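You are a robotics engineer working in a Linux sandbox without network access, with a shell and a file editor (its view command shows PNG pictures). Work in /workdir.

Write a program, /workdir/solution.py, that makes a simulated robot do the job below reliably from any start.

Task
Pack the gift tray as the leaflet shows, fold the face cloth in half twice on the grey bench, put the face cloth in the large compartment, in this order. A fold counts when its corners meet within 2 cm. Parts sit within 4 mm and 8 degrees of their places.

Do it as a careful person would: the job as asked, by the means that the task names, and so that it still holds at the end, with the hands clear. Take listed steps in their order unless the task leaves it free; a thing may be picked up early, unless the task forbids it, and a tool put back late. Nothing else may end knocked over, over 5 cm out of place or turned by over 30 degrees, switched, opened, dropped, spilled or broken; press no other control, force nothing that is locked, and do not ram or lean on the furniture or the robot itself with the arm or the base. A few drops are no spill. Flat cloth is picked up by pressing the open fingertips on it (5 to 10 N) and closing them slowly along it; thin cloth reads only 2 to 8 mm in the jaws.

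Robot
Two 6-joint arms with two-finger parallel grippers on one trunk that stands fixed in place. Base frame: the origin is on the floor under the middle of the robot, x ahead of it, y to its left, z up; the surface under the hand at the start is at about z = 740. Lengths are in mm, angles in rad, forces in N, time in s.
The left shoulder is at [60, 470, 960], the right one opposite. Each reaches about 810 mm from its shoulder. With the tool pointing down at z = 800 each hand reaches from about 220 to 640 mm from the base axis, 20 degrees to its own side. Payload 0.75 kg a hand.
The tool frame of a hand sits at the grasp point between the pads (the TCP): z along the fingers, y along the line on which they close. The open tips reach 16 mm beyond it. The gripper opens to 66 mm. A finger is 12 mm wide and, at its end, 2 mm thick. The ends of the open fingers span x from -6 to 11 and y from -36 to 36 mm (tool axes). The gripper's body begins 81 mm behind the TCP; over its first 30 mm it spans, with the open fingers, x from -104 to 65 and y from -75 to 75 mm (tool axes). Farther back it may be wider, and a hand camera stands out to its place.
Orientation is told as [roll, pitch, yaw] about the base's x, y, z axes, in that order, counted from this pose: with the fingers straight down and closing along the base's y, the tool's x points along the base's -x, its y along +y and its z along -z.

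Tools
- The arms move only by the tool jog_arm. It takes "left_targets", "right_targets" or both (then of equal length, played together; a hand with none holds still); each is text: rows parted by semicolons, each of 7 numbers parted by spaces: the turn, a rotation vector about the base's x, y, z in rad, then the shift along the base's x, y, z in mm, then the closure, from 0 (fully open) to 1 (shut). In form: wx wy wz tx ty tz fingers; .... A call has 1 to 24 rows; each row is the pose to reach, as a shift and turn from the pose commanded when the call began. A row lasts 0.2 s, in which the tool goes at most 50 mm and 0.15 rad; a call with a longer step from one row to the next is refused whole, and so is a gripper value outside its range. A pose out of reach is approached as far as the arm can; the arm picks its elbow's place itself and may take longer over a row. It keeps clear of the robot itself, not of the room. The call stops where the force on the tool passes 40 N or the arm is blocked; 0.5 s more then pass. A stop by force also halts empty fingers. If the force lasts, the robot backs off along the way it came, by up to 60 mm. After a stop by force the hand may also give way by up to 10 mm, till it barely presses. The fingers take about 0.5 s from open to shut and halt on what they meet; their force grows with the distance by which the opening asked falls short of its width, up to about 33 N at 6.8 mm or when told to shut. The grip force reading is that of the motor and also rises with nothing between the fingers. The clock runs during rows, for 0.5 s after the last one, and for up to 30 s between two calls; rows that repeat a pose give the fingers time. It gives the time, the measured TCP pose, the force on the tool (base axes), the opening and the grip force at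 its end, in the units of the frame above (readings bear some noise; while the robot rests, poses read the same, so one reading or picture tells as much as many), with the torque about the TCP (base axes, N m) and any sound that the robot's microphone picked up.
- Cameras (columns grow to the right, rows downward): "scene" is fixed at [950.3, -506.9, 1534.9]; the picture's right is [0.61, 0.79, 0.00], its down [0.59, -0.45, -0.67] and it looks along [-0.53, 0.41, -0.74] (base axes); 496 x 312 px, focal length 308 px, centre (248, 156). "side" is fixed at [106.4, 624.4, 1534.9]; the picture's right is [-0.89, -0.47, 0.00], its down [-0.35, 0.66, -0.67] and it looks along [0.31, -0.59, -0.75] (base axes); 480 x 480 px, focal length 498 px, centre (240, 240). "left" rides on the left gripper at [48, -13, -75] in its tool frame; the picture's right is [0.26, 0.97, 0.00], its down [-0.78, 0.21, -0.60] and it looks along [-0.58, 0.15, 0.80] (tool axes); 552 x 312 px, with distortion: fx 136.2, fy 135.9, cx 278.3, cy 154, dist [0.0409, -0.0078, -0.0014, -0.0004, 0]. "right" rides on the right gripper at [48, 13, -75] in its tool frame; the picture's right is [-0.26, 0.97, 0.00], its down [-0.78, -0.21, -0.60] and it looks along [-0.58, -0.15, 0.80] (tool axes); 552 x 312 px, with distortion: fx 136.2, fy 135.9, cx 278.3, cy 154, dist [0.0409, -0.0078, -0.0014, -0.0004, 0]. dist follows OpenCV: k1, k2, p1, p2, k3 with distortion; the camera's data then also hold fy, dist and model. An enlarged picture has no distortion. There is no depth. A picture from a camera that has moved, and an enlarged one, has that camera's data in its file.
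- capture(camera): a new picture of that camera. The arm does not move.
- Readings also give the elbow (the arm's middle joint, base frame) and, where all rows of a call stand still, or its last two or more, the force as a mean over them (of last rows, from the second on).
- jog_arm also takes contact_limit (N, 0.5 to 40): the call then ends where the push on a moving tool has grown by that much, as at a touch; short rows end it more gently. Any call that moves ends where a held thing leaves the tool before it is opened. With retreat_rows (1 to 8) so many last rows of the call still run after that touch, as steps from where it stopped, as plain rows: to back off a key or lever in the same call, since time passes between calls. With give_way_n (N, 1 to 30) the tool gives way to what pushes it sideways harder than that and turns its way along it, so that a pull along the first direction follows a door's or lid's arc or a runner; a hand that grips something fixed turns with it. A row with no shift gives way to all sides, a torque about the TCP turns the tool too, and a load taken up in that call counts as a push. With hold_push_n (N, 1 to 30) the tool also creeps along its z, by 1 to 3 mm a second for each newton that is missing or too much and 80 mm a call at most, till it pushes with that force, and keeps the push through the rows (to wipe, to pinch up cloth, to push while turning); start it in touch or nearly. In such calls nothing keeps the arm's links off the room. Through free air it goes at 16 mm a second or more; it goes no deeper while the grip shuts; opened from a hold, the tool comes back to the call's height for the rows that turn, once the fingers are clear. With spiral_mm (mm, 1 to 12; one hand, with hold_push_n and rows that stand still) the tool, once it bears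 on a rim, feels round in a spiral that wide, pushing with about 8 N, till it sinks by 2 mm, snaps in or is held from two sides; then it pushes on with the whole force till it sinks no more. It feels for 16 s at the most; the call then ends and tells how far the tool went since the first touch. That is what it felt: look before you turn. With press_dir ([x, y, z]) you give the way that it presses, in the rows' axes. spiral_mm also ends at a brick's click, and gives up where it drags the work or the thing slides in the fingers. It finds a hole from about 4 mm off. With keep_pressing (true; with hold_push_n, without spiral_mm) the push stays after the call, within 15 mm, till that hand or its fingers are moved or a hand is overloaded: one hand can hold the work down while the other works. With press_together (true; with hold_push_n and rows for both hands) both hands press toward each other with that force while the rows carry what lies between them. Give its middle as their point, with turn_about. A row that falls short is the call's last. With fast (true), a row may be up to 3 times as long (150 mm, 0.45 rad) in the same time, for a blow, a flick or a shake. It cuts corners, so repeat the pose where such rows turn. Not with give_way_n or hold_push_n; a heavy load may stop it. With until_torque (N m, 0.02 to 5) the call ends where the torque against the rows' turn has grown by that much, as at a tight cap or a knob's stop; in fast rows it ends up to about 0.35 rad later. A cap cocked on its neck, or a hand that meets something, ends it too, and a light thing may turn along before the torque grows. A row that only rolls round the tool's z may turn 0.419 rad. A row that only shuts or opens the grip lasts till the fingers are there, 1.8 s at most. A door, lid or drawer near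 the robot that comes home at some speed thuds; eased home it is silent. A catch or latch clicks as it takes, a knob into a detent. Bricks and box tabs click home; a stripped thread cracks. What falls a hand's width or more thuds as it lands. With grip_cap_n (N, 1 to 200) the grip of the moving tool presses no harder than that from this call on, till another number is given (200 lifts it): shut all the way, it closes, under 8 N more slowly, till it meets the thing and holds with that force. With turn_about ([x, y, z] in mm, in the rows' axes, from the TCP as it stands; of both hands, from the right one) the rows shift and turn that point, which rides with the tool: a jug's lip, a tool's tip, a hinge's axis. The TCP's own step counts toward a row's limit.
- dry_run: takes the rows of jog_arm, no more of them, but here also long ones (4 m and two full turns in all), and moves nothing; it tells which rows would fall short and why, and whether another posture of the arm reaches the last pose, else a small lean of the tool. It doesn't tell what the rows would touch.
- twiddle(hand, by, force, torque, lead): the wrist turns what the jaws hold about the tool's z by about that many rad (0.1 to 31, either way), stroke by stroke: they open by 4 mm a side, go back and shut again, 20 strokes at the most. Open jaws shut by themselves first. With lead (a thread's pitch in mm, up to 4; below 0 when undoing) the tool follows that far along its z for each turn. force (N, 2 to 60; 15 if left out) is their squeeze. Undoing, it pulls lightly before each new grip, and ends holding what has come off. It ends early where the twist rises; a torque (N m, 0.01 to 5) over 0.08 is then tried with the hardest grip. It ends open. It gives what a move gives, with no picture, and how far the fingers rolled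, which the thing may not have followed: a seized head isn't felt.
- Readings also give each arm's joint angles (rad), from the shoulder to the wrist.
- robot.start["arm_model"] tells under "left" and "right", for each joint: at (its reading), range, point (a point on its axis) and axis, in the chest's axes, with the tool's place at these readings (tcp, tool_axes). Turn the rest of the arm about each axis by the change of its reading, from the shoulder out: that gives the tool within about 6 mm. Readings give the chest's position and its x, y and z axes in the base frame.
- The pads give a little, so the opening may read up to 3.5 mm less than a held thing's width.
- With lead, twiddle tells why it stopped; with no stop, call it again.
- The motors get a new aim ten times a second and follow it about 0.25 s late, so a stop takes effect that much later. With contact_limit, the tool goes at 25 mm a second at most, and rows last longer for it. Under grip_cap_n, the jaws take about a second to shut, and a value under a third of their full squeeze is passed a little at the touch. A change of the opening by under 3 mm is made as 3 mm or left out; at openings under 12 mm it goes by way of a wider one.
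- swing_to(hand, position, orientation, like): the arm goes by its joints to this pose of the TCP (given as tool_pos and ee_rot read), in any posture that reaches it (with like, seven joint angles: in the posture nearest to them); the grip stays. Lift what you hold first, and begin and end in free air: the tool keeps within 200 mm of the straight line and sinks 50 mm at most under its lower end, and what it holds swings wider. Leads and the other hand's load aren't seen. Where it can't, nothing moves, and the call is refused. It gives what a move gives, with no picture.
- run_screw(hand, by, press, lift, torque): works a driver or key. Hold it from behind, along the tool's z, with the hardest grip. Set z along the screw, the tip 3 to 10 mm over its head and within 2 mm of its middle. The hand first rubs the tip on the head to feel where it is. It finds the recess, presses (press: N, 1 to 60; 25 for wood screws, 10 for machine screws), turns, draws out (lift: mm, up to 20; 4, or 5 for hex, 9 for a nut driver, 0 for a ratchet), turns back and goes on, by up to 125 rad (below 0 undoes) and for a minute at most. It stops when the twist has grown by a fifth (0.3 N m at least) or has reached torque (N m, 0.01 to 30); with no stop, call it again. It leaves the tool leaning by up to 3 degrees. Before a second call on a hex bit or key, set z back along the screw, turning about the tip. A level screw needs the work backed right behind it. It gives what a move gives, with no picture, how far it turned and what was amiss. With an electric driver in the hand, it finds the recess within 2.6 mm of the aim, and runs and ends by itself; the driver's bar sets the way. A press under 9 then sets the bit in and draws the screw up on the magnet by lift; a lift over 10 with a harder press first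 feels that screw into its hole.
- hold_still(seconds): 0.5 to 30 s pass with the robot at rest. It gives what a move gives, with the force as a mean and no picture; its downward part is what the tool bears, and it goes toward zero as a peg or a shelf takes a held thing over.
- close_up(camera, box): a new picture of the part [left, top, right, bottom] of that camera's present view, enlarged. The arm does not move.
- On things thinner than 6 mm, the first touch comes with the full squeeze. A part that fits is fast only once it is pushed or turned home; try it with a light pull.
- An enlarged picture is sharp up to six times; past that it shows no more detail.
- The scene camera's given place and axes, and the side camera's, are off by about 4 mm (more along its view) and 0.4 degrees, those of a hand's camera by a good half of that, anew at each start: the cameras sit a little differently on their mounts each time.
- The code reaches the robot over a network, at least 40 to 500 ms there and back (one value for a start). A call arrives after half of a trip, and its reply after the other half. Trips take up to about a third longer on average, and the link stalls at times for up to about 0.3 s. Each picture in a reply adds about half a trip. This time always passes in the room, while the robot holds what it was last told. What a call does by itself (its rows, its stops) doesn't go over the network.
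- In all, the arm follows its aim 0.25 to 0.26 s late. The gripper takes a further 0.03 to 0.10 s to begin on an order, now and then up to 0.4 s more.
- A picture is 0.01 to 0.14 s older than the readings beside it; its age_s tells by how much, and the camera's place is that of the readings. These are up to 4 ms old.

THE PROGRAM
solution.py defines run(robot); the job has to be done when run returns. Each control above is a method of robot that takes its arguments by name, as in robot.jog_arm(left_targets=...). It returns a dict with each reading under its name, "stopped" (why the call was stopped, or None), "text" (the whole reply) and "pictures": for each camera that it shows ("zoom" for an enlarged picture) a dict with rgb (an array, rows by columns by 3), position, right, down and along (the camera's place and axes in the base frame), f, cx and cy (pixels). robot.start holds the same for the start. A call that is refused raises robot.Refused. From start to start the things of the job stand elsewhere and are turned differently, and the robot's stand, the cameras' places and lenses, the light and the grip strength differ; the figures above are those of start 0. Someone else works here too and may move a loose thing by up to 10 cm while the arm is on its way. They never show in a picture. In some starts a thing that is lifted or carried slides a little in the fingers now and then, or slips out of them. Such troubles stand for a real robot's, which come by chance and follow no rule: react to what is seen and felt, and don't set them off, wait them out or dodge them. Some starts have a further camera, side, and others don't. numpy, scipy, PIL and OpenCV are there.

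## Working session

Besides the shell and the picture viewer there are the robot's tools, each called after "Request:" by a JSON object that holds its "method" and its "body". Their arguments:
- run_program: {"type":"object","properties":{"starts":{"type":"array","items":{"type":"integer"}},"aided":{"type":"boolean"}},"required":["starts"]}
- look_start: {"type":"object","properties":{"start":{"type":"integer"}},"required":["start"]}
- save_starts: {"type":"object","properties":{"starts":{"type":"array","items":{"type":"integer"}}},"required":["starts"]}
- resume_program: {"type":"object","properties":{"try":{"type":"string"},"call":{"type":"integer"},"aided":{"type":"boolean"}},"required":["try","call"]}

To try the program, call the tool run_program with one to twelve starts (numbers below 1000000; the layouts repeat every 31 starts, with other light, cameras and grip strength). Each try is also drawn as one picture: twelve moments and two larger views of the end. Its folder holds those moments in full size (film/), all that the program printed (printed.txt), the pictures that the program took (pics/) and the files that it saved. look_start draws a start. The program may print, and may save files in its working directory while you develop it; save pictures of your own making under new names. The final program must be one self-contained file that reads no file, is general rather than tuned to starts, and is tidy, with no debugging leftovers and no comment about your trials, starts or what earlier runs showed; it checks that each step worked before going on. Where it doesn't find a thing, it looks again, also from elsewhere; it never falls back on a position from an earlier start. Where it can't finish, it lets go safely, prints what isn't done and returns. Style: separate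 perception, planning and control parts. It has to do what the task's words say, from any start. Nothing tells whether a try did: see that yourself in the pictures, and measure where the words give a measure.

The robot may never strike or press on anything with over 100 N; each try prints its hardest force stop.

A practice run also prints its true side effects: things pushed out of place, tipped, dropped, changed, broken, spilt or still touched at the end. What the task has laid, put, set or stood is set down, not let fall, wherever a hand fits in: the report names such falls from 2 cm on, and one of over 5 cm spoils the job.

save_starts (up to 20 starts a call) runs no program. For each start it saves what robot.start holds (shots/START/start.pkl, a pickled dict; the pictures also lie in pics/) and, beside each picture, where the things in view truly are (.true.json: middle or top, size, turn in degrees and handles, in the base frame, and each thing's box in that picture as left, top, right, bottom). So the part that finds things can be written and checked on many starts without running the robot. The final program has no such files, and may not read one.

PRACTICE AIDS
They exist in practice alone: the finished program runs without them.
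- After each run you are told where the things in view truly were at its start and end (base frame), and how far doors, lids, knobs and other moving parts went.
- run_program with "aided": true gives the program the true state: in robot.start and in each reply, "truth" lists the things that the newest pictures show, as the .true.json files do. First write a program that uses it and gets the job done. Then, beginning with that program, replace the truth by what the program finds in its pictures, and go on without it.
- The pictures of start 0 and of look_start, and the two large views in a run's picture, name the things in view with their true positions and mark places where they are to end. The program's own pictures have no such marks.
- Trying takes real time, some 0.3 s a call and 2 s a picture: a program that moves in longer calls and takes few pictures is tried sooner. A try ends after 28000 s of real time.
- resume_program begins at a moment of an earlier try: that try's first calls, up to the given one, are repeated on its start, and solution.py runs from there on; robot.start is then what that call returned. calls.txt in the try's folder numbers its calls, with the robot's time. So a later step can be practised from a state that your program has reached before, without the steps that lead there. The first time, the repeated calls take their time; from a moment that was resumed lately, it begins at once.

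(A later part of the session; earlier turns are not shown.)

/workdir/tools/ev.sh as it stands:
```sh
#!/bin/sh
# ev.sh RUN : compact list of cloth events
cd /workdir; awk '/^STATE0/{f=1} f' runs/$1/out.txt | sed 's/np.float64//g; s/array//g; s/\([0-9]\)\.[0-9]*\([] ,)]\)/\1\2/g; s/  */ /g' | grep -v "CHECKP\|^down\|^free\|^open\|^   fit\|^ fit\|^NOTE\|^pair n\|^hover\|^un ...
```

View /workdir/tmp/m.png

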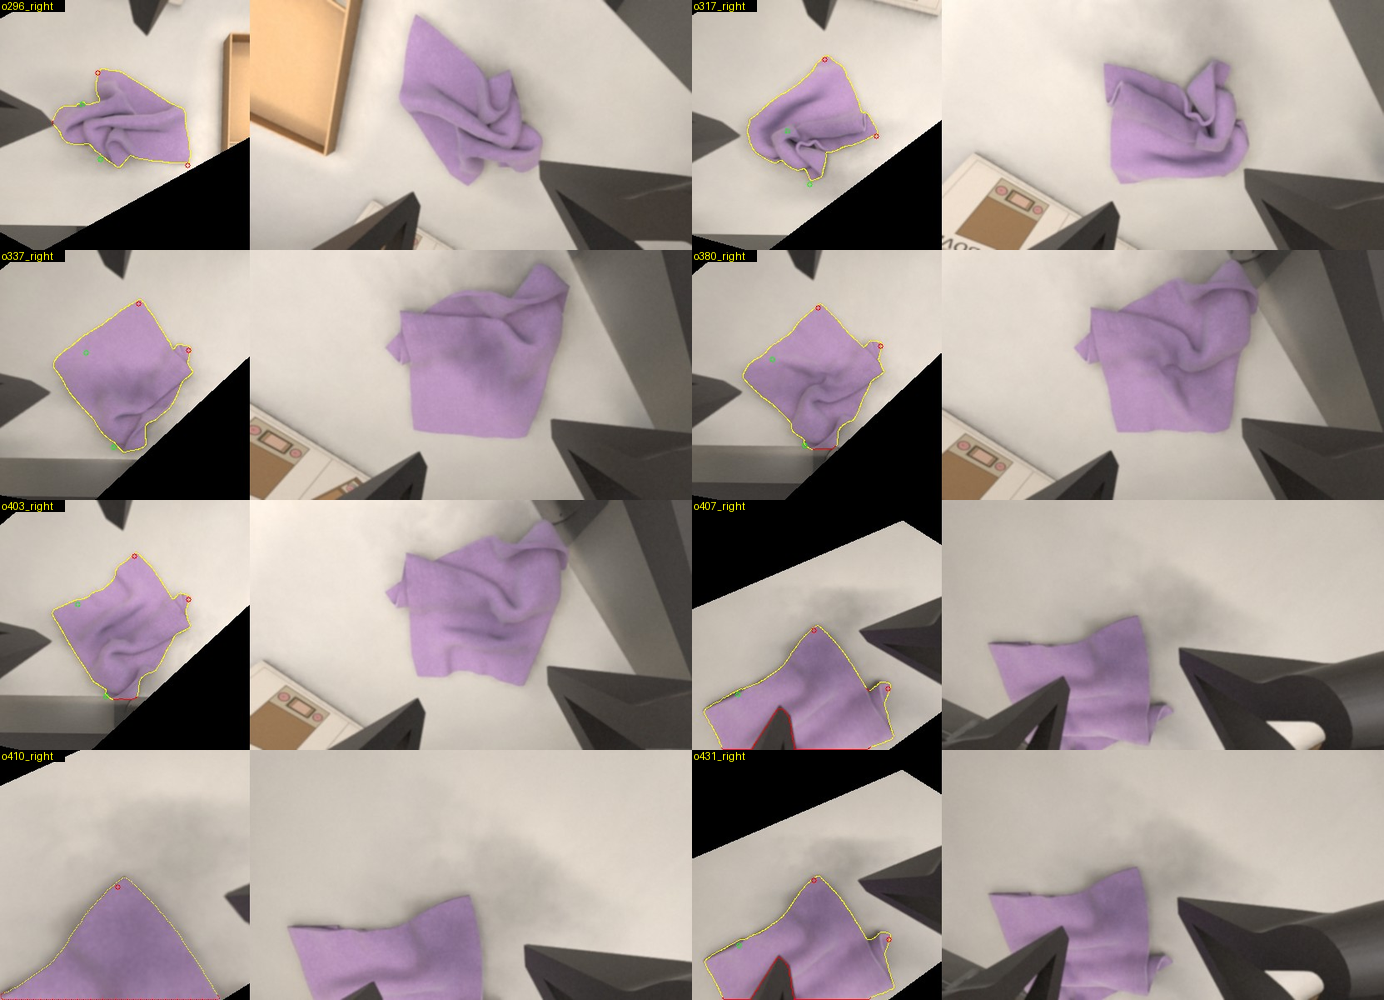

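```bash
cd /workdir && W=190 tools/ev.sh 058_start54 | head -64
```

```text
STATE0 n291 t384 [[511 -58 745] [449 -135 743] [502 -277 743] [593 -59 744]] 0 798.0
pair [[ 500 -280 ] 21 2 [593 -57] -173 0]
pinched n307 t407 [[507 -56 751] [464 -138 743] [477 -257 743] [595 -58 744]] 0 804 | r [ 481 -138 747] o15 Fz11
dragged n308 t410 [[375 95 743] [354 10 743] [402 -102 743] [505 107 745]] 0 807 | r [375 11 750] o13 Fz3
pair [[506 108] 178 0 [306 87] -62 1]
pinched n326 t457 [[377 106 743] [353 17 743] [396 -105 743] [498 92 746]] 0 796 | l [414 23 753] o14 Fz10
dragged n327 t462 [[427 63 743] [336 34 743] [340 -131 743] [482 -37 746]] 0 799 | l [379 -9 756] o13 Fz3
pair [[496 -39] 121 0 [392 129] -129 2]
 near right [496 -39] [[495 -41] 121 0]
 near right [495 -41] [[495 -40] 120 0]
pinched n350 t504 [[428 65 743] [312 53 744] [338 -132 743] [491 -33 750]] 0 797 | r [481 -36 743] o3 Fz9
aside n351 t506 [[433 61 743] [312 53 744] [338 -132 743] [493 -42 763]] 0 797 | r [482 -36 758 ] o3 Fz-4
 near left [392 129] [[404 124] -137 0]
 near left [404 124] [[404 122 ] -137 0]
pinched n360 t525 [[432 70 743] [312 53 744] [338 -132 743] [495 -42 767]] 0 796 | l [403 102 747] o8 Fz15 | r [484 -37 762] o3 Fz-3
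FAILED n360 t525 [[432 70 743] [312 53 744] [338 -132 743] [495 -42 767]] 0 796 | l [403 102 747] o8 Fz15 | r [484 -37 762] o3 Fz-3
FAILED n363 t530 [[433 71 743] [312 53 744] [338 -132 743] [520 -43 747]] 0 796 | l [404 102 747] o7 Fz14 | r [483 -37 828] o44 Fz-4
STATE0 n366 t534 [[442 61 743] [312 53 744] [338 -132 743] [522 -49 746]] 0 796 | l [402 106 808] o44 Fz-4 | r [484 -36 830] o44 Fz-4
pair [[417 127] -139 1 [ 336 -132] 11 1]
pinched n387 t573 [[445 58 743] [312 53 744] [337 -132 743] [502 -45 751]] 0 794 | r [449 -18 743] o4 Fz10
dragged n388 t578 [[476 15 743] [344 77 743] [337 -132 743] [445 -104 751]] 0 792 | r [442 -48 744] o4 Fz-3
pair [[ 458 -123] 57 0 [493 75] -178 0]
 near right [ 458 -123] [[ 456 -124] 56 0]
 near right [ 456 -124] [[ 457 -124] 56 0]
STOP 408 stopped in row 3 right hand: the held thing left the tool; the commanded pose is now the measured one
pinched n409 t614 [[473 13 743] [344 77 743] [324 -130 743] [461 -113 745]] 0 791 | r [ 451 -105 744] o4 Fz1
aside n410 t616 [[474 14 743] [344 77 743] [324 -130 743] [461 -112 754]] 0 791 | r [ 448 -108 754 ] o4 Fz-5
 near left [493 75] [[484 70] -175 0]
 near left [484 70] [[484 70] -175 2]
pinched n421 t638 [[478 24 743] [344 77 743] [324 -130 743] [463 -113 757]] 0 791 | l [473 54 747] o4 Fz8 | r [ 450 -108 758] o4 Fz-3
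HEM n421 t638 [[478 24 743] [344 77 743] [324 -130 743] [463 -113 757]] 0 791 | l [473 54 747] o4 Fz8 | r [ 450 -108 758] o4 Fz-3
spread n423 t641 [[434 14 828] [339 78 744] [311 -137 743] [434 -138 871]] 0 880 | l [416 37 864] o4 Fz-2 | r [ 420 -135 868] o4 Fz-6
spread n424 t644 [[485 42 1016] [455 114 825] [476 -130 820] [489 -122 1055]] 0 1066 | l [ 461 56 1053] o4 Fz-8 | r [ 475 -120 1051 ] o3 Fz-4
STOP 425 stopped in row 7 left hand: the force on the tool passed its limit at 40 N the readings are from after the stop; the commanded pose is now the measured one
spread n425 t646 [[410 32 940] [351 112 751] [365 -144 746] [413 -127 981]] 0 990 | l [386 50 976] o4 Fz-3 | r [ 398 -125 976] o3 Fz-2
FAILED n425 t646 [[410 32 940] [351 112 751] [365 -144 746] [413 -127 981]] 0 990 | l [386 50 976] o4 Fz-3 | r [ 398 -125 976] o3 Fz-2
FAILED n429 t660 [[409 38 744] [341 111 743] [381 -146 743] [415 -130 764]] 0 783 | l [389 55 765] o4 Fz3 | r [ 403 -131 830] o45 Fz-5
STATE0 n432 t664 [[408 51 746] [336 113 743] [381 -145 743] [415 -128 764]] 0 790 | l [389 56 828] o45 Fz-4 | r [ 404 -130 832] o45 Fz-5
pair [[ 438  -139] 97 3 [403  117] 161 4]
 near right [ 438 -139] [[ 433 -133] 101 0]
 near right [ 433 -133] [[ 433 -133] 101 0]
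pinched n454 t704 [[415 39 745] [340 102 743] [401 -151 745] [422 -125 769]] 0 790 | r [ 421 -123 746] o6 Fz16
aside n455 t706 [[416 35 745] [342 97 743] [395 -146 759] [425 -135 780]] 0 790 | r [ 422 -125 758] o6 Fz-4
 near left [403 117] [[403 91 ] 155 1]
 near left [403 91 ] [[403 92] 156 5]
pinched n466 t724 [[423 38 747] [349 102 744] [395 -147 760] [426 -136 783]] 0 792 | l [386 82 749] o2 Fz15 | r [ 423 -126 760] o6 Fz-3
HEM n466 t724 [[423 38 747] [349 102 744] [395 -147 760] [426 -136 783]] 0 792 | l [386 82 749] o2 Fz15 | r [ 423 -126 760] o6 Fz-3
spread n468 t727 [[461 10 824] [392 74 810] [396 -163 856] [421 -144 892]] 0 892 | l [417 40 862] o2 Fz-5 | r [ 421 -139 868] o6 Fz-5
spread n469 t730 [[522 37 1026] [448 96 993] [464 -159 1030] [486 -145 1073]] 0 1073 | l [ 474 73 1050] o2 Fz-5 | r [ 489 -139 1050] o6 Fz-5
spread n470 t734 [[315 17 841] [242 78 810] [255 -178 840] [277 -164 883]] 0 883 | l [270 57 866] o2 Fz4 | r [ 280 -158 859] o6 Fz3
spread n471 t736 [[382 17 801] [312 80 767] [309 -174 805] [331 -161 849]] 0 849 | l [338 60 824] o2 Fz1 | r [ 335 -156 825] o6 Fz2
 near right [ 407 -186 ] []
 near left [407 86 ] []
spread n474 t740 [[530 39 1019] [454 95 985] [473 -162 1020] [496 -148 1063]] 0 1063 | l [ 483 77 1041] o2 Fz-8 | r [ 498 -142 1040] o6 Fz-6
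spread n475 t743 [[312 20 841] [236 76 810] [259 -178 845] [281 -163 888]] 0 888 | l [265 58 866] o2 Fz3 | r [ 283 -158 864] o6 Fz3
spread n476 t745 [[380 18 802] [309 79 766] [309 -176 805] [331 -163 849]] 0 849 | l [335 61 822] o2 Fz1 | r [ 335 -158 825] o6 Fz2
 near right [ 407 -186 ] []
 near left [407 86 ] []
spread n479 t749 [[543 37 1026] [472 94 982] [490 -166 1020] [513 -152 1064]] 0 1064 | l [ 498 79 1039] o2 Fz-8 | r [ 515 -147 1041] o6 Fz-6
spread n480 t753 [[315 23 843] [241 79 808] [258 -176 846] [280 -162 889]] 0 889 | l [269 63 864] o2 Fz4 | r [ 283 -156 866] o6 Fz2
spread n481 t754 [[377 19 805] [307 79 768] [308 -178 803] [330 -165 847]] 0 847 | l [334 62 824] o2 Fz2 | r [ 333 -160 824] o6 Fz2
 near right [ 407 -186 ] []
 near left [407 86 ] []
FAILED n483 t754 [[378 18 805] [308 79 768] [309 -177 802] [331 -165 847]] 0 847 | l [334 62 824] o2 Fz2 | r [ 333 -160 824] o6 Fz2
```

```bash
cd /workdir; wc -l src/*; cat src/g_folding.py
```

```text
   181 src/a_geometry.py
    75 src/b_models.py
   507 src/c_perception.py
    69 src/c_perception2.py
   152 src/d_planning.py
   120 src/d_planning2.py
   146 src/e_control.py
   483 src/f_packing.py
   382 src/g_folding.py
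    17 src/z_main.py
  2132 total


class Folder:
    """Folds the cloth twice and lays it in the tray."""

    HEM, INSIDE, SPAN, PRESS = 16.0, 8.0, 208.0, 11.0
    ACROSS, BITE, FLAP = 70.0, 17.0, 10.0
    BIAS = np.array([[6.5, 9.5], [-4.5, 9.5]])
    DRAWN_ALONG = np.array([[26.0, 12.0], [8.0, 12.0]])

    def __init__(self, cell):
        self.cell, self.world, self.eyes, self.motion = cell, cell.world, cell.eyes, cell.motion
        self.hands = (cell.right, cell.left)
        self.folds, self.trails, self.centre = 0, 0, None

    def log(self, tag):  #D
        pass  #D
  #D
    def run(self):
        """Looks the cloth over before each step, and goes back a step where it does not lie as it should."""
        for _ in range(16):
            outline = self.look_over() if self.folds else None
            self.log("STATE%d" % self.folds)
            if self.folds == 0:
                self.folds = int(self.take_hem(self.find_hem()) and self.fold_once())
            elif not is_folded(outline, self.folds):
                self.folds -= 1
                if self.folds == 0:
                    self.loosen()
            elif self.folds == 1:
                self.fold_twice(outline)
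                self.folds = 2
            elif in_compartment(outline, self.world.place_of(self.cell.tray)):
                return
            else:
                self.stow(*outline.box())
            self.let_go()
        raise Trouble("the face cloth did not stay folded")

    @property
    def site(self):
        """Where the middle of the once folded cloth's open edge is to lie."""
        return np.array([self.cell.front + 140, max(-50.0, self.cell.beside + 185)])

    @property
    def middle(self):
        """A place between the arms round which there is room for the loose cloth."""
        return np.maximum(self.site, [0, 15])

    def outline(self, hand, centre, radius, layers=1):
        view = self.eyes.look(hand.name, np.r_[centre, BENCH] + ring(radius, 0))
        return ClothOutline(view, self.world.camera(view), centre, radius, BENCH + LAYER * (layers + 0.5) / 2)

    def corner_near(self, hand, expected, radius, arm=30):
        """The corner that the hand sees nearest to the expected one, or None."""
        found = [corner for corner in self.outline(hand, expected.place, radius + 60).corners(arm)
                 if norm(corner.place - expected.place) < radius and abs(wrap(corner.yaw - expected.yaw)) < 0.7]
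        print("  near", hand.name, expected.place, [(c.place, np.degrees(c.yaw), c.flaw) for c in found])  #D
        return min(found, key=lambda corner: norm(corner.place - expected.place) / 10 + corner.flaw, default=None)

    def locate(self):
        """The middle of the cloth, looked for from more places until it is seen."""
        cell = self.cell
        plan = Plan(WORK_AREA[0] - 60, WORK_AREA[1] + 60, 6.0)
        for number in range(4):
            poses = {hand: lookouts(hand.name)[number if number < 3 or hand is cell.right else 0] for hand in self.hands}
            for hand in self.hands[::-1]:
                if number:
                    cell.travel(hand, poses[hand])
                else:
                    cell.rest(hand)
            mask = covered_bench(self.world, [self.eyes.look(name) for name in HANDS], plan, ["purple"])
            if mask.sum() * plan.cell ** 2 > 6000:
                return np.median(plan.places[mask], axis=0)
        raise Trouble("the face cloth was not found")

    def survey(self, hand, centre, layers=1, yaw=None):
        """The cloth's whole outline as a hand sees it from above."""
        self.cell.rest(*[other for other in self.hands if other is not hand])
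        pose = viewpoint(hand.arm, centre, 250, yaw)
        self.cell.travel(hand, reachable(hand.arm, pose + np.r_[25 * tool_frame(pose)[:3, 0], 0, 0, 0]), Hand.WIDEST)
        return self.outline(hand, centre, 230, layers)

    def look_over(self):
        """The folded cloth's outline as the hand that is to take it next sees it."""
        cell = self.cell
        hand, yaw = cell.right, np.pi * (self.folds == 1)
        if self.folds == 2:
            cell.rest(cell.left)
            cell.look_at_tray()
        for attempt in range(3):
            outline = self.survey(hand, self.centre, 2 * self.folds, yaw)
            print("  box", outline.area, outline.area > 6000 and outline.box()[1], outline.clear.mean())  #D
            seen = outline.points.mean(axis=0) if outline.area > 6000 else self.locate()
            moved, self.centre = norm(seen - self.centre), seen
            if moved < 35 and (attempt or is_folded(outline, self.folds)):
                break
        return outline

    def pinch(self, hand, pose, gap, height):
        """Presses the open fingertips on the cloth and closes them along it. Returns where, or None if they miss it."""
        self.motion.set_jaws({hand: gap})
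        free = hand.push
        while height > -13:
            if self.motion.follow({hand: [np.r_[pose[:2], BENCH + height, pose[3:]]]}, step=8, press=True):
                return None
            self.log("down")
            lacking = self.PRESS - (hand.push - free)
            if lacking < 2 or hand.pose[2] - BENCH - height > 11:
                break
            height -= np.clip(lacking / 2, 2, 5)
        touched = hand.pose[:2]
        self.motion.set_jaws({hand: 0.0}, rows=8)
        self.motion.set_jaws({hand: 0.0})
        self.log("pinched")
        return touched if self.holding(hand) else None

    def scoop(self, hand, place, inward):
        """Slides one fingertip along the bench under a fold, and brings the other one down on top of it."""
        gap = 58.0
        hover = scoop_pose(hand.arm, place, inward, -12, gap, BENCH + 7)
        self.cell.travel(hand, raised(hover, 25), gap)
        self.motion.follow({hand: [hover]}, step=9)
        self.motion.settle({hand: hover}, 2.5, 1)
        self.log("hover")
        under = scoop_pose(hand.arm, place, inward, 18, gap, BENCH + 7 + hand.pose[2] - hover[2])
        if self.motion.follow({hand: [under]}, step=4, hold_push_n=1.5, press_dir=[0, 0, -1]):
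            return False
        self.log("under")
        level = hand.pose[2] - gap / 2 * np.sin(SCOOP_LEAN)
        self.motion.follow({hand: [scoop_pose(hand.arm, place, inward, 38, 12, level + 3)]}, step=3, gaps={hand: 12.0})
        self.motion.set_jaws({hand: 0.0}, rows=2)
        self.log("scooped")
        return self.holding(hand)

    @staticmethod
    def holding(*hands):
        return all(1.2 < hand.opening < 40 and hand.gap == 0 for hand in hands)

    def release(self, *hands, gap=30.0, rows=5):
        self.motion.set_jaws({hand: gap for hand in hands}, rows=rows)
        self.log("open")
        self.motion.follow({hand: [raised(hand.pose, 25), reachable(hand.arm, raised(hand.pose, 70))] for hand in hands},
                           step=14)
        self.log("free")

    def let_go(self):
        """Frees the hands if a step has failed. Cloth that hangs from a hand is laid down first."""
        for hand in sorted(self.hands, key=self.holding):
            if hand.gap < 20 or hand.pose[2] < BENCH + 45:  #D
                self.log("FAILED")
            if self.holding(hand) and hand.pose[2] > BENCH + 45:
                if self.folds == 0 and not self.holding(*self.hands):
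                    self.trail(hand)
                    continue
                holders = [other for other in self.hands if self.holding(other)]
                self.motion.follow({other: [reachable(other.arm, raised(other.pose, BENCH + 30 - other.pose[2]))]
                                    for other in holders}, step=14)
            if hand.gap < 20 or hand.pose[2] < BENCH + 45:
                self.release(hand, gap=45.0)

    def take_edge(self, hand, corner, side):
        """Pinches the side edge by a corner, having looked at it from high and from close above."""
        def pose(height):
            return edge_pose(hand.arm, corner, side, self.INSIDE, self.HEM, BENCH + height, 0.12)

        for height, radius in ((120, 110), (44, 25)):
            self.cell.travel(hand, pose(height), Hand.WIDEST)
            corner = self.corner_near(hand, corner, radius)
            if corner is None:
                return False
        return self.pinch_at(hand, pose(0), 36.0, 1) is not None and hand.opening < LAYER + 1

    def pinch_at(self, hand, pose, gap, layers):
        hover = raised(pose, 18 + LAYER * layers)
        self.cell.go(hand, [raised(hover, 12), hover], step=12, gaps={hand: gap})
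        self.motion.settle({hand: hover}, 2.0)
        return self.pinch(hand, pose, gap, 5.0 * layers - 8)

    def take_heap(self, place, gap):
        """Pinches the cloth at a place with the hand that reaches it best, and returns that hand."""
        cell = self.cell
        poses = {hand: best_pose(hand.arm, place, BENCH + 12, hand.arm.bearing(place) + np.array([0, -0.5, 0.5]),
                                 cell.far, hand.pose) for hand in self.hands}
        hand = min(self.hands, key=lambda hand: poses[hand][1])
        cell.rest(*[other for other in self.hands if other is not hand])
        cell.travel(hand, raised(poses[hand][0], 70), Hand.WIDEST)
        self.pinch(hand, poses[hand][0], gap, 10.0)
        return hand

    def drag(self, grip, shift, turned=0.0, gap=Hand.WIDEST, lift=2.0):
        """Grips the cloth at a place and slides it over the bench."""
        hand = self.take_heap(grip, gap)
        if self.holding(hand):
            here = hand.pose
            end = make_pose(here[:2] + shift, here[2] + lift, here[3] + turned, here[4:])
            self.cell.go(hand, [reachable(hand.arm, end)], step=16)
            self.log("dragged")
        self.release(hand, gap=60.0)

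    def trail(self, hand):
        """Lets the cloth hang from one hand and draws it out on the bench."""
        first, last = trail_ends(hand.name, self.middle, self.trails)
        self.trails += 1
        self.cell.rest(*[other for other in self.hands if other is not hand])
        here = hand.pose

        def pose(place, height):
            return reachable(hand.arm, make_pose(place, BENCH + height, here[3]))

        self.cell.go(hand, [pose(here[:2], max(200, here[2] - BENCH)), pose(here[:2], 380), pose(first, 380)], step=30)
        self.log("hung")
        self.cell.go(hand, [pose(first, 345), pose(first + 0.85 * (last - first), 70), pose(last, 22)], step=22)
        self.log("trailed")
        self.release(hand, gap=45.0)

    def loosen(self):
        """Takes the cloth up and draws it out, so that other parts of it show."""
        hand = self.take_heap(self.locate(), 44.0)
        if self.holding(hand):
            self.trail(hand)
        else:
            self.release(hand, gap=45.0)

    def within_reach(self, pair):
        """Whether each hand can take its end of a hem nearly upright, clear of the other hand and of the tray."""
        line = pair[1].place - pair[0].place
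        poses = [edge_pose(hand.arm, corner, OWN_SIDE[hand.name], self.INSIDE, self.HEM, BENCH, 0.12)
                 for hand, corner in zip(self.hands, pair)]
        return (abs(wrap(angle_of(line) - np.pi / 2)) < 0.7 and line[1] > 130 and poses[0][1] > self.cell.beside + 55
                and all(norm(pose[4:]) < 0.24 and pose[0] > self.cell.front + 30 for pose in poses))

    def find_hem(self):
        """Brings two neighbouring corners to where the hands can take them, and returns them."""
        goal = self.middle + [35, 0]
        for _ in range(8):
            centre = self.locate()
            outlines = [self.survey(hand, centre) for hand in self.hands[::-1]]
            pair = corner_pair([outline.corners() for outline in outlines])
            print("pair", [[(c.place, np.degrees(c.yaw), c.flaw) for c in cs] for cs in [o.corners() for o in outlines] + [pair or []]])  #D
            self.log("pair")
            if pair is None:
                self.loosen()
                continue
            if self.within_reach(pair):
                return pair
            line, middle = pair[1].place - pair[0].place, (pair[0].place + pair[1].place) / 2
            grip = middle + 72 * heading(angle_of(line) + np.pi / 2)
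            turned = np.clip(wrap(np.pi / 2 - angle_of(line)), -1.3, 1.3)
            self.drag(grip, goal + 72 * heading(angle_of(line) + turned + np.pi / 2) - grip, turned)
        raise Trouble("the face cloth could not be laid out")

    def take_hem(self, pair):
        """Pinches both ends of a hem."""
        right, left = self.hands
        self.cell.rest(left)
        if not self.take_edge(right, pair[0], -1):
            return False
        yaw = min(np.pi, right.arm.bearing(right.pose) + 2.15)
        aside = reachable(right.arm, make_pose(right.pose, BENCH + 22, yaw, (0, 0.5)))
        self.cell.go(right, [raised(right.pose, 14), aside])
        self.log("aside")
        return self.holding(right) and self.take_edge(left, pair[1], 1) and self.holding(right)

    def spread(self, ends, span, *stations, step=25):
        """Moves both hands with the hem through stations. Tells whether they got there with it."""
        paths = {hand: [hem_pose(hand.arm, ends, OWN_SIDE[hand.name], span, *station) for station in stations]
                 for hand in self.hands}
        stopped = self.motion.follow(paths, step=step)
        self.log("spread")
        return not stopped and self.holding(*self.hands)

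    def lay_lower_half(self):
        """Hangs the cloth from the held hem and lays its lower half on the bench, anew if that lies askew.

        Returns the lower corners, or None if the hem was lost or they do not show.
        """
        wanted = [Corner(self.site + [0, side * CLOTH / 2], yaw) for side, yaw in ((-1, np.pi / 2), (1, np.pi))]
        ends = np.array([corner.place for corner in wanted])
        aim = ends + self.DRAWN_ALONG
        if not self.spread(ends, self.SPAN - 28, (-15, 130, 0.1)):
            return None
        for attempt in range(3):
            span, ahead = self.SPAN + 8 + 4 * attempt, 15 * attempt
            if not (self.spread(aim, span, (0, 220, 0.2), (-20, 325, 0.2), (-55 - ahead, 305, 0.2))
                    and self.spread(aim, span, (-15 - ahead, 250, 0.2), (83, 190, 0.2), (150, 120, 0.2))
                    and self.spread(ends, span, (110, 120, 0.2), (72, 85, 0.25))):
                return None
            lower = [self.corner_near(hand, corner, 70, 26) for hand, corner in zip(self.hands, wanted)]
            if all(lower) and lies_straight(*lower):
                break
        return lower if all(lower) and abs(norm(lower[1].place - lower[0].place) - CLOTH) < 25 else None

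    def fold_once(self):
        """Lays the held hem on the opposite one, swung a little to the left.

        The inner layer has the shorter way round the next fold, and would otherwise stand out after it.
        """
        self.log("HEM")
        lower = self.lay_lower_half()
        if lower is None:
            return False

        def ends():
            return self.BIAS + [corner.place for corner in lower]

        if not (self.spread(ends(), self.SPAN + 4, (150, 100, 0.2), (100, 100, 0.2), (70, 80, 0.2), step=20)
                and self.spread(ends(), self.SPAN, (self.HEM + 12, 45, 0.1), step=12)):
            return False
        lower = [self.corner_near(hand, corner, 30, 26) or corner for hand, corner in zip(self.hands, lower)]
        if not self.spread(ends(), self.SPAN, (self.HEM, 17, 0.0), step=12):
            return False
        self.release(*self.hands)
        self.centre = np.mean(ends(), axis=0) - [CLOTH / 4, 0]
        return True

    def fold_twice(self, outline):
        """Lays the right end of the once folded cloth on its left end, moving along the first fold."""
        hand = self.cell.right
        first, last = fold_ends(outline, self.ACROSS)
        way = unit(last - first)

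        def pose(place, height, lean):
            return reachable(hand.arm, make_pose(place, BENCH + height, angle_of(way) + np.pi / 2, lean * way), angle_of(way))

        for height, reach in ((120, 30), (50, 12)):
            self.cell.travel(hand, pose(first + self.BITE * way, height, 0.21), Hand.WIDEST)
            first = self.outline(hand, first, 80, 2).edge_at(first, -way, 50, reach)
            print("  first", first, np.degrees(angle_of(way)))  #D
        touched = self.pinch_at(hand, pose(first + self.BITE * way, 0, 0.21), 54.0, 2)
        if touched is None:
            return
        start = hand.pose[:2]

        def over(*stations):
            flap = (touched - first) @ way + self.FLAP + 25 * (pose(last - 30 * way, 26, -0.2)[4:] @ way - 0.1)
            print("  flap", flap, (touched - first) @ way, hand.opening)  #D
            path = [pose(start + share * ((last - start) @ way - flap) * way, height, 0.21 - 0.41 * share)
                    for share, height in stations]
            moved = self.cell.go(hand, path, step=15)
            self.log("arc")
            return path[-1] if moved and self.holding(hand) else None

        if over((0.05, 60), (0.25, 102), (0.5, 118), (0.6, 114)) is None:
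            return
        last = self.outline(hand, last, 80, 2).edge_at(last, way, 50, 30)
        print("  last", last)  #D
        end = over((0.8, 92), (0.95, 55), (1, 26))
        if end is None:
            return
        self.motion.settle({hand: end}, 2.0, 1)
        self.motion.follow({hand: [hand.pose + np.r_[14 * way, 6, 0, 0, 0]]}, step=3, gaps={hand: 30.0})
        self.log("open")
        self.cell.go(hand, [raised(hand.pose, 30), raised(hand.pose, 70)], step=14)
        self.log("free")
        self.centre = last - CLOTH / 4 * way + (self.ACROSS - CLOTH / 4) * heading(angle_of(way) + np.pi / 2)

    def stow(self, corners, sides):
        """Takes the stack by its last fold, and draws it over the tray's wall into the large compartment."""
        cell, hand = self.cell, self.cell.right
        if not self.scoop(hand, (corners[0].place + corners[3].place) / 2, corners[0].yaw):
            return
        start, end = hand.pose, self.world.place_of(cell.tray) @ frame(LARGE_COMPARTMENT)

        def pose(place, height, yaw, lean):
            return reachable(hand.arm, make_pose(place, BENCH + height, yaw, lean * heading(yaw + np.pi / 2)))

        def inside(*stations):
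            return [pose(apply(end, np.array([0, y, 0])), height, yaw_of(end), lean) for y, height, lean in stations]

        gate = inside((205, 45, 0.55))[0]
        steer = np.clip(wrap(angle_of(start[:2] - gate[:2]) - np.pi / 2), -0.45, 0.45)
        approach = [pose(start[:2] + share * (gate[:2] - start[:2]), height, steer, 0.6) for share, height in ((0.25, 35), (0.8, 40))]
        for path in (approach + [gate], inside((150, 62, 0.5), (70, 62, 0.5)), inside((10, 45, 0.45), (-34, 26, 0.45))):
            moved = cell.go(hand, path, step=18)
            self.log("stow")
            self.centre = hand.pose[:2] + [0, 35]
            if not (moved and self.holding(hand)):
                return
        self.motion.set_jaws({hand: 32.0}, rows=4)
        cell.go(hand, [drawn_back(hand.pose, 30), raised(drawn_back(hand.pose, 45), 50)], step=16)
        self.log("free")
```

```bash
cd /workdir; cat src/a_geometry.py src/b_models.py src/e_control.py src/z_main.py
```

```text
"""Pack the gift tray, fold the face cloth twice and lay it in the large compartment.

Lengths are in mm and angles in rad. A frame is a 4 x 4 matrix. A pose is the vector
[x, y, z, yaw, lean_x, lean_y] of the fingertips of a tool that points down but for its lean.
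"""
import itertools
from collections import namedtuple

import cv2
import numpy as np
from scipy import ndimage
from scipy.spatial import ConvexHull
from scipy.spatial.transform import Rotation

BENCH = 740.0
HANDS = ("left", "right")


class Trouble(Exception):
    """A step that could not be done."""


# ======================================================================== geometry

UP = np.array([0.0, 0.0, 1.0])
TOOL_DOWN = np.diag([-1.0, 1.0, -1.0])
FINGERTIPS = np.array([3.3, 0.0, 16.0])
WRIST = np.array([0.0, 0.0, -200.0])


def turn(vector):
    return cv2.Rodrigues(np.array(vector, float))[0]


def turn_vector(axes):
    return Rotation.from_matrix(axes).as_rotvec()


def nearest_turn(matrix):
    u, _, v = np.linalg.svd(matrix)
    return u @ v


def norm(vector):
    return np.linalg.norm(vector, axis=-1)


def unit(vector):
    return vector / np.maximum(norm(vector), 1e-9)[..., None]


def cross(first, second):
    """The cross product of vectors in a plane."""
    return first[..., 0] * second[..., 1] - first[..., 1] * second[..., 0]


def wrap(angle, period=2 * np.pi):
    return (angle + period / 2) % period - period / 2


def heading(angle):
    return np.array([np.cos(angle), np.sin(angle)])


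def angle_of(vector):
    return np.arctan2(vector[1], vector[0])


def frame(origin, axes=np.eye(3)):
    result = np.eye(4)
    result[:3, :3], result[:3, 3] = axes, origin
    return result


def level_frame(x, y, z, yaw):
    return frame([x, y, z], turn(UP * yaw))


def nudge(change):
    """The frame of a small shift and turn."""
    return frame(change[:3], turn(change[3:6]))


def inverse(rigid):
    return frame(-rigid[:3, :3].T @ rigid[:3, 3], rigid[:3, :3].T)


def apply(rigid, points):
    return points @ rigid[:3, :3].T + rigid[:3, 3]


def yaw_of(rigid):
    return angle_of(rigid[:, 0])


def tilt_of(rigid):
    return np.arccos(np.clip(rigid[2, 2], -1, 1))


def make_pose(place, z, yaw, lean=(0.0, 0.0)):
    return np.array([place[0], place[1], z, yaw, lean[0], lean[1]])


def raised(pose, by):
    return pose + np.array([0, 0, by, 0, 0, 0])


def tool_frame(pose):
    axes = turn([pose[5], -pose[4], 0]) @ turn(UP * pose[3]) @ TOOL_DOWN
    return frame(pose[:3] - axes @ FINGERTIPS, axes)


def drawn_back(pose, by):
    """The pose moved backward along the fingers."""
    return pose - np.r_[by * tool_frame(pose)[:3, 2], 0, 0, 0]


def wrist_of(pose):
    return apply(tool_frame(pose), WRIST)


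def swung(pose, goal):
    """The pose with the goal's place and yaw that is reached from the given one by the wrist alone."""
    result = np.r_[goal[:2], pose[2], goal[3], pose[4:]]
    for _ in range(6):
        miss = wrist_of(result) - wrist_of(pose)
        result += np.r_[0, 0, -miss[2], 0, miss[:2] / norm(FINGERTIPS - WRIST)]
    return result


def pose_of(tool, near_yaw):
    pointing = tool[:3, 2]
    lean = unit(pointing[:2]) * np.arccos(np.clip(-pointing[2], -1, 1))
    yaw = angle_of((turn([-lean[1], lean[0], 0]) @ tool[:3, :3] @ TOOL_DOWN)[:, 0])
    return np.r_[apply(tool, FINGERTIPS), near_yaw + wrap(yaw - near_yaw), lean]


class Arm:
    """Kinematics of one arm."""

    JOINTS = [0, 1, 3, 4, 5, 6]

    def __init__(self, model, chest):
        self.zero = np.array(model["at"])[self.JOINTS]
        self.points = np.array(model["point"])[self.JOINTS] + chest
        self.axes = unit(np.array(model["axis"])[self.JOINTS])
        self.tool = frame(np.array(model["tcp"]) + chest, nearest_turn(np.array(model["tool_axes"]).T))
        self.shoulder = self.points[1]

    def links(self, joints):
        link = np.eye(4)
        for point, axis, angle in zip(self.points, self.axes, joints - self.zero):
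            axes = turn(axis * angle)
            link = link @ frame(point - axes @ point, axes)
            yield link

    def tool_at(self, joints):
        *_, last = self.links(joints)
        return last @ self.tool

    def joints_for(self, target, joints):
        """The joint angles near the given ones that bring the tool nearest to the target."""
        for _ in range(25):
            links = list(self.links(joints))
            tool = links[-1] @ self.tool
            miss = np.r_[target[:3, 3] - tool[:3, 3], 200 * turn_vector(target[:3, :3] @ tool[:3, :3].T)]
            if norm(miss) < 0.02:
                break
            axes = np.array([link[:3, :3] @ axis for link, axis in zip(links, self.axes)])
            points = np.array([apply(link, point) for link, point in zip(links, self.points)])
            slopes = np.hstack([np.cross(axes, tool[:3, 3] - points), 200 * axes]).T
            step = np.linalg.solve(slopes.T @ slopes + 25 * np.eye(6), slopes.T @ miss)
            joints = joints + step / max(1.0, abs(step).max() / 0.3)
        return joints

    def bearing(self, place):
        return angle_of(np.asarray(place)[:2] - self.shoulder[:2])

    def stretch(self, pose):
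        """How far the wrist is from the shoulder in this pose."""
        return norm(wrist_of(pose) - self.shoulder)


# ================================================================= the things' shapes

def block(x, y, z):
    """Corners of the box with these three ranges."""
    return np.array(list(itertools.product(x, y, z)), float)


def ring(radius, z, centre=(0.0, 0.0), count=32):
    return np.array([[*(centre + radius * heading(a)), z] for a in np.arange(count) * 2 * np.pi / count])


def rounded_block(length, width, height, corner, foot, brim):
    """Points of a box on z = 0 whose upright, lower and upper edges are rounded with these radii."""
    centres = itertools.product((corner - length / 2, length / 2 - corner), (corner - width / 2, width / 2 - corner))
    levels = [(z, radius * inset) for rise, inset in ((0, 1), (0.3, 0.3), (1, 0))
              for z, radius in ((rise * foot, foot), (height - rise * brim, brim))]
    points = np.vstack([ring(corner - inset, z, centre, 16) for centre in centres for z, inset in levels])
    return points[ConvexHull(points).vertices]


def rim(length, width, z, centre=(0.0, 0.0)):
    """Points every few mm round a level rectangle."""
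    xs, ys = (middle + np.linspace(-size / 2, size / 2, int(size / 3)) for middle, size in zip(centre, (length, width)))
    return np.vstack([block(xs, ys[[0, -1]], [z]), block(xs[[0, -1]], ys, [z])])


class Shape:
    """Convex pieces, and the mix of log red, green and blue that is higher inside them than around them.

    Steps of that mix outside its span come from shading or from other things.
    """

    def __init__(self, name, size, pieces, contrast, colours=(), hollows=(), span=(-9, 9)):
        self.name, self.size, self.pieces = name, np.array(size, float), pieces
        self.contrast, self.span, self.colours, self.hollows = np.array(contrast), span, colours, hollows

    @property
    def body(self):
        """Points whose hull is what the shape hides."""
        points = np.vstack(self.pieces)
        return np.vstack([points, points * [1, 1, 0]]) if self is LIGHT else points


def finger_pieces(gap):
    """The ends of both fingers, in the tool's frame."""
    finger = np.array([[-1.6, 0.2, 16], [8.2, 0.2, 16], [-1.6, 2.2, 16], [8.2, 2.2, 16],
                       [-13, 3.3, -16], [14.4, 3.3, -16], [-13, 17.2, -16], [14.4, 17.2, -16]])
    return [(finger + [0, gap / 2, 0]) * [1, side, 1] for side in (1, -1)]


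INSERT_TOP, TRAY_FLOOR, WELLS_X, WELLS_Y = 11.5, 4.0, -93.4, 79.3
LARGE_COMPARTMENT, COMPARTMENT_SIZE = np.array([50.0, 0.0, TRAY_FLOOR]), np.array([182.0, 212.0])
INSERT_WINDOW = [block((-141.6, -45.4), (-106.7, 106.7), [z]) for z in (INSERT_TOP, 27)]
TRAY_WALLS = np.vstack([rim(287, 217, 28), rim(100, 217, 28, (WELLS_X, 0))])
TRAY = Shape("gift tray", (290, 220, 28), [block((-145, 145), (-109.6, 109.6), (0, 27))], (1, 0, -1),
             ["brown", "teal", "pink"],
             [block((WELLS_X - 30.3, WELLS_X + 30.3), (-52, 52), [INSERT_TOP]),
              ring(20, INSERT_TOP, (WELLS_X, WELLS_Y)), ring(20, INSERT_TOP, (WELLS_X, -WELLS_Y))], span=(0, 0.36))
DISH = Shape("soap dish", (102, 58, 18), [rounded_block(102, 58, 18, 8.5, 5, 2)], (-1, 1, 0), ["teal"], span=(-0.02, 0.18))
SLAT_PITCH = 19.6
RACK = Shape("slatted rack", (88, 48, 23),
             [block((-44, 44), (16 * side, 24 * side), (0, 16.5)) for side in (1, -1)]
             + [block((x - 4.8, x + 4.8), (-24, 24), (16.5, 23)) for x in SLAT_PITCH * np.arange(-2, 3)],
             (1, 0, -1), ["brown"])
SOAP = Shape("guest soap", (66, 44, 22), [rounded_block(66, 44, 22, 3.5, 3, 3)], (1.2, -0.7, 0.5), ["pink"])
LIGHT = Shape("tea light", (38, 38, 24), [ring(18.9, 24)], (1, -1, 0), ["pink"])
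FINGERS = Shape("fingers", (0, 0, 0), [], (-0.3, -0.3, -0.3))


def distance_to(shape, place, spots):
    """How far places on the bench are from the footprint of a shape."""
    local = (spots - place[:2, 3]) @ place[:2, :2]
    return norm(local) - shape.size[0] / 2 if shape is LIGHT else norm(np.maximum(abs(local) - shape.size[:2] / 2, 0))


# ========================================================================= control

class Hand:
    """One arm's readings, and what is known of its commands."""

    FRICTION = np.array([4.0, 14.0, 7.5, 5.0, 6.0, 4.0]) / 1000
    SAG = np.array([0.0, 0.0, -22.0, 0.0, 11.0, 0.0]) / 1000
    WIDEST = 66.0

    def __init__(self, name, world, start):
        self.name, self.world, self.arm = name, world, world.arms[name]
        self.lead, self.pressing = np.zeros(6), None
        self.read(start)
        self.gap = self.opening if self.opening < self.WIDEST - 1 else self.WIDEST

    def read(self, reply):
        self.world.arm_moved(self.name, np.array(reply[self.name + "_joint angles"])[Arm.JOINTS])
        self.opening = self.world.openings[self.name] = reply[self.name + "_opening"]
        self.push = reply[self.name + "_wrist_force"][2]

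    @property
    def tool(self):
        return self.world.tool(self.name)

    @property
    def pose(self):
        tool = self.tool
        return pose_of(tool, self.arm.bearing(tool[:3, 3]))

    def command(self):
        """The frame that the motors are thought to aim at."""
        if self.pressing is not None:
            return self.pressing
        return self.arm.tool_at(self.world.joints[self.name] + self.SAG + self.lead)

    def commands_for(self, poses):
        """Frames to command so that the tool passes these poses in spite of the joints' friction."""
        offsets = self.world.joint_offsets(self.name)
        joints = resting = self.world.joints[self.name]
        for pose in poses:
            joints = self.arm.joints_for(tool_frame(pose), joints + offsets) - offsets
            moving = abs(joints - resting) > 0.0012
            self.lead = np.where(moving, np.sign(joints - resting) * self.FRICTION, self.lead)
            resting = np.where(moving, joints, resting)
            yield self.arm.tool_at(resting + self.SAG + self.lead)


class Motion:
    """Moves the hands along paths of poses."""

    def __init__(self, robot, world):
        self.robot = robot
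        self.hands = {name: Hand(name, world, robot.start) for name in HANDS}

    def call(self, tool, **arguments):
        reply = getattr(self.robot, tool)(**arguments)
        for hand in self.hands.values():
            hand.read(reply)
        return reply

    def follow(self, paths, step=36.0, gaps=None, press=False, **options):
        """Takes each hand through its poses, in step with the other. Tells why it stopped, if it did.

        With press, the last pose lies beyond something on which the hand is to bear.
        """
        corners = {hand: np.array([hand.pose, *path]) for hand, path in paths.items()}
        legs = np.max([np.maximum(norm(np.diff(c[:, :3], axis=0)), 290 * norm(np.diff(c[:, 3:], axis=0)))
                       for c in corners.values()], axis=0)
        times = np.concatenate([k + np.linspace(0, 1, max(1, int(np.ceil(leg / step))) + 1)[1:]
                                for k, leg in enumerate(legs)])
        plans = {}
        for hand, poses in corners.items():
            dense = np.array([np.interp(times, np.arange(len(poses)), column) for column in poses.T]).T
            frames = [hand.command(), *hand.commands_for(dense)]
            gap = (gaps or {}).get(hand, hand.gap)
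            plans[hand] = list(zip(frames, np.linspace(hand.gap, gap, len(frames))))
            hand.pressing = frames[-1] if press else None
        return self.play(self.refined(plans), options)

    @staticmethod
    def refined(plans):
        """The plans with rows put in where a step would be too long."""
        result = {hand: plan[:1] for hand, plan in plans.items()}
        for k in range(1, len(next(iter(plans.values())))):
            steps = {hand: row_between(plan[k - 1][0], plan[k][0]) for hand, plan in plans.items()}
            count = int(max(max(norm(s[:3]) / 0.145, norm(s[3:]) / 48) for s in steps.values())) + 1
            for hand, step in steps.items():
                before = plans[hand][k - 1][0]
                result[hand] += [(frame(before[:3, 3] + step[3:] * share, turn(step[:3] * share) @ before[:3, :3]),
                                  plans[hand][k][1]) for share in np.arange(1, count + 1) / count]
        return result

    def play(self, plans, options):
        rows = len(next(iter(plans.values()))) - 1
        for part in np.array_split(np.arange(1, rows + 1), (rows + 23) // 24):
            targets = {}
            for hand, plan in plans.items():
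                targets[hand.name + "_targets"] = ";".join(
                    " ".join("%.4f" % value for value in
                             [*row_between(plan[part[0] - 1][0], plan[k][0]), 1 - plan[k][1] / Hand.WIDEST])
                    for k in part)
                hand.gap = plan[part[-1]][1]
            reply = self.call("jog_arm", **targets, **options)
            stopped = reply["stopped"] or ("out of reach" if "out of reach" in reply["text"] else None)
            if stopped:
                for hand in plans:
                    hand.lead, hand.pressing = np.zeros(6), None
                return stopped
        return None

    def settle(self, targets, within=1.5, tries=2):
        """Corrects a move's sideways miss; a small one with the wrist alone, which sticks least."""
        for _ in range(tries):
            paths = {}
            for hand, pose in targets.items():
                miss = pose - hand.pose
                if max(norm(miss[:2]), 80 * abs(miss[3])) > within:
                    paths[hand] = [swung(hand.pose, pose) if norm(miss[:2]) < 7 else pose]
            if not paths or self.follow(paths):
                return

    def sink(self, hand, depth, within=1.5, down=-UP, **options):
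        """Lowers the hand by a depth. Tells why it stopped, if it did."""
        start, way = hand.pose, np.r_[down, 0, 0, 0]
        stopped = self.follow({hand: [start + depth * way]}, step=7, **options)
        short = depth - (hand.pose - start) @ way
        if not stopped and short > within:
            stopped = self.follow({hand: [start + (depth - 0.35 * short) * way]}, **options)
        return stopped

    def set_jaws(self, gaps, rows=1, **options):
        """Brings the jaws to these gaps while the arms stand still."""
        for count in (rows, 1, 1):
            plans = {hand: [(np.eye(4), value) for value in np.linspace(hand.gap, gap, count + 1)]
                     for hand, gap in gaps.items()}
            if self.play(plans, options) != "out of reach":
                return

    def wait(self, seconds):
        self.call("hold_still", seconds=seconds)


def row_between(first, second):
    return np.r_[turn_vector(second[:3, :3] @ first[:3, :3].T), second[:3, 3] - first[:3, 3]]


def run(robot):
    cell = Cell(robot)
    folder = Folder(cell)
    packer = Packer(cell, folder)
    steps = [("finding the tray", cell.survey_tray), ("packing the tray", packer.run),
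             ("folding the face cloth and laying it in the large compartment", folder.run),
             ("checking the packed parts", packer.run)]
    try:
        cell.calibrate_cameras()
        while steps:
            steps[0][1]()
            steps.pop(0)
    except (Trouble, robot.Refused) as trouble:
        print("Not done: %s (%s)." % ("; ".join(name for name, _ in steps), trouble))
    cell.withdraw()
```

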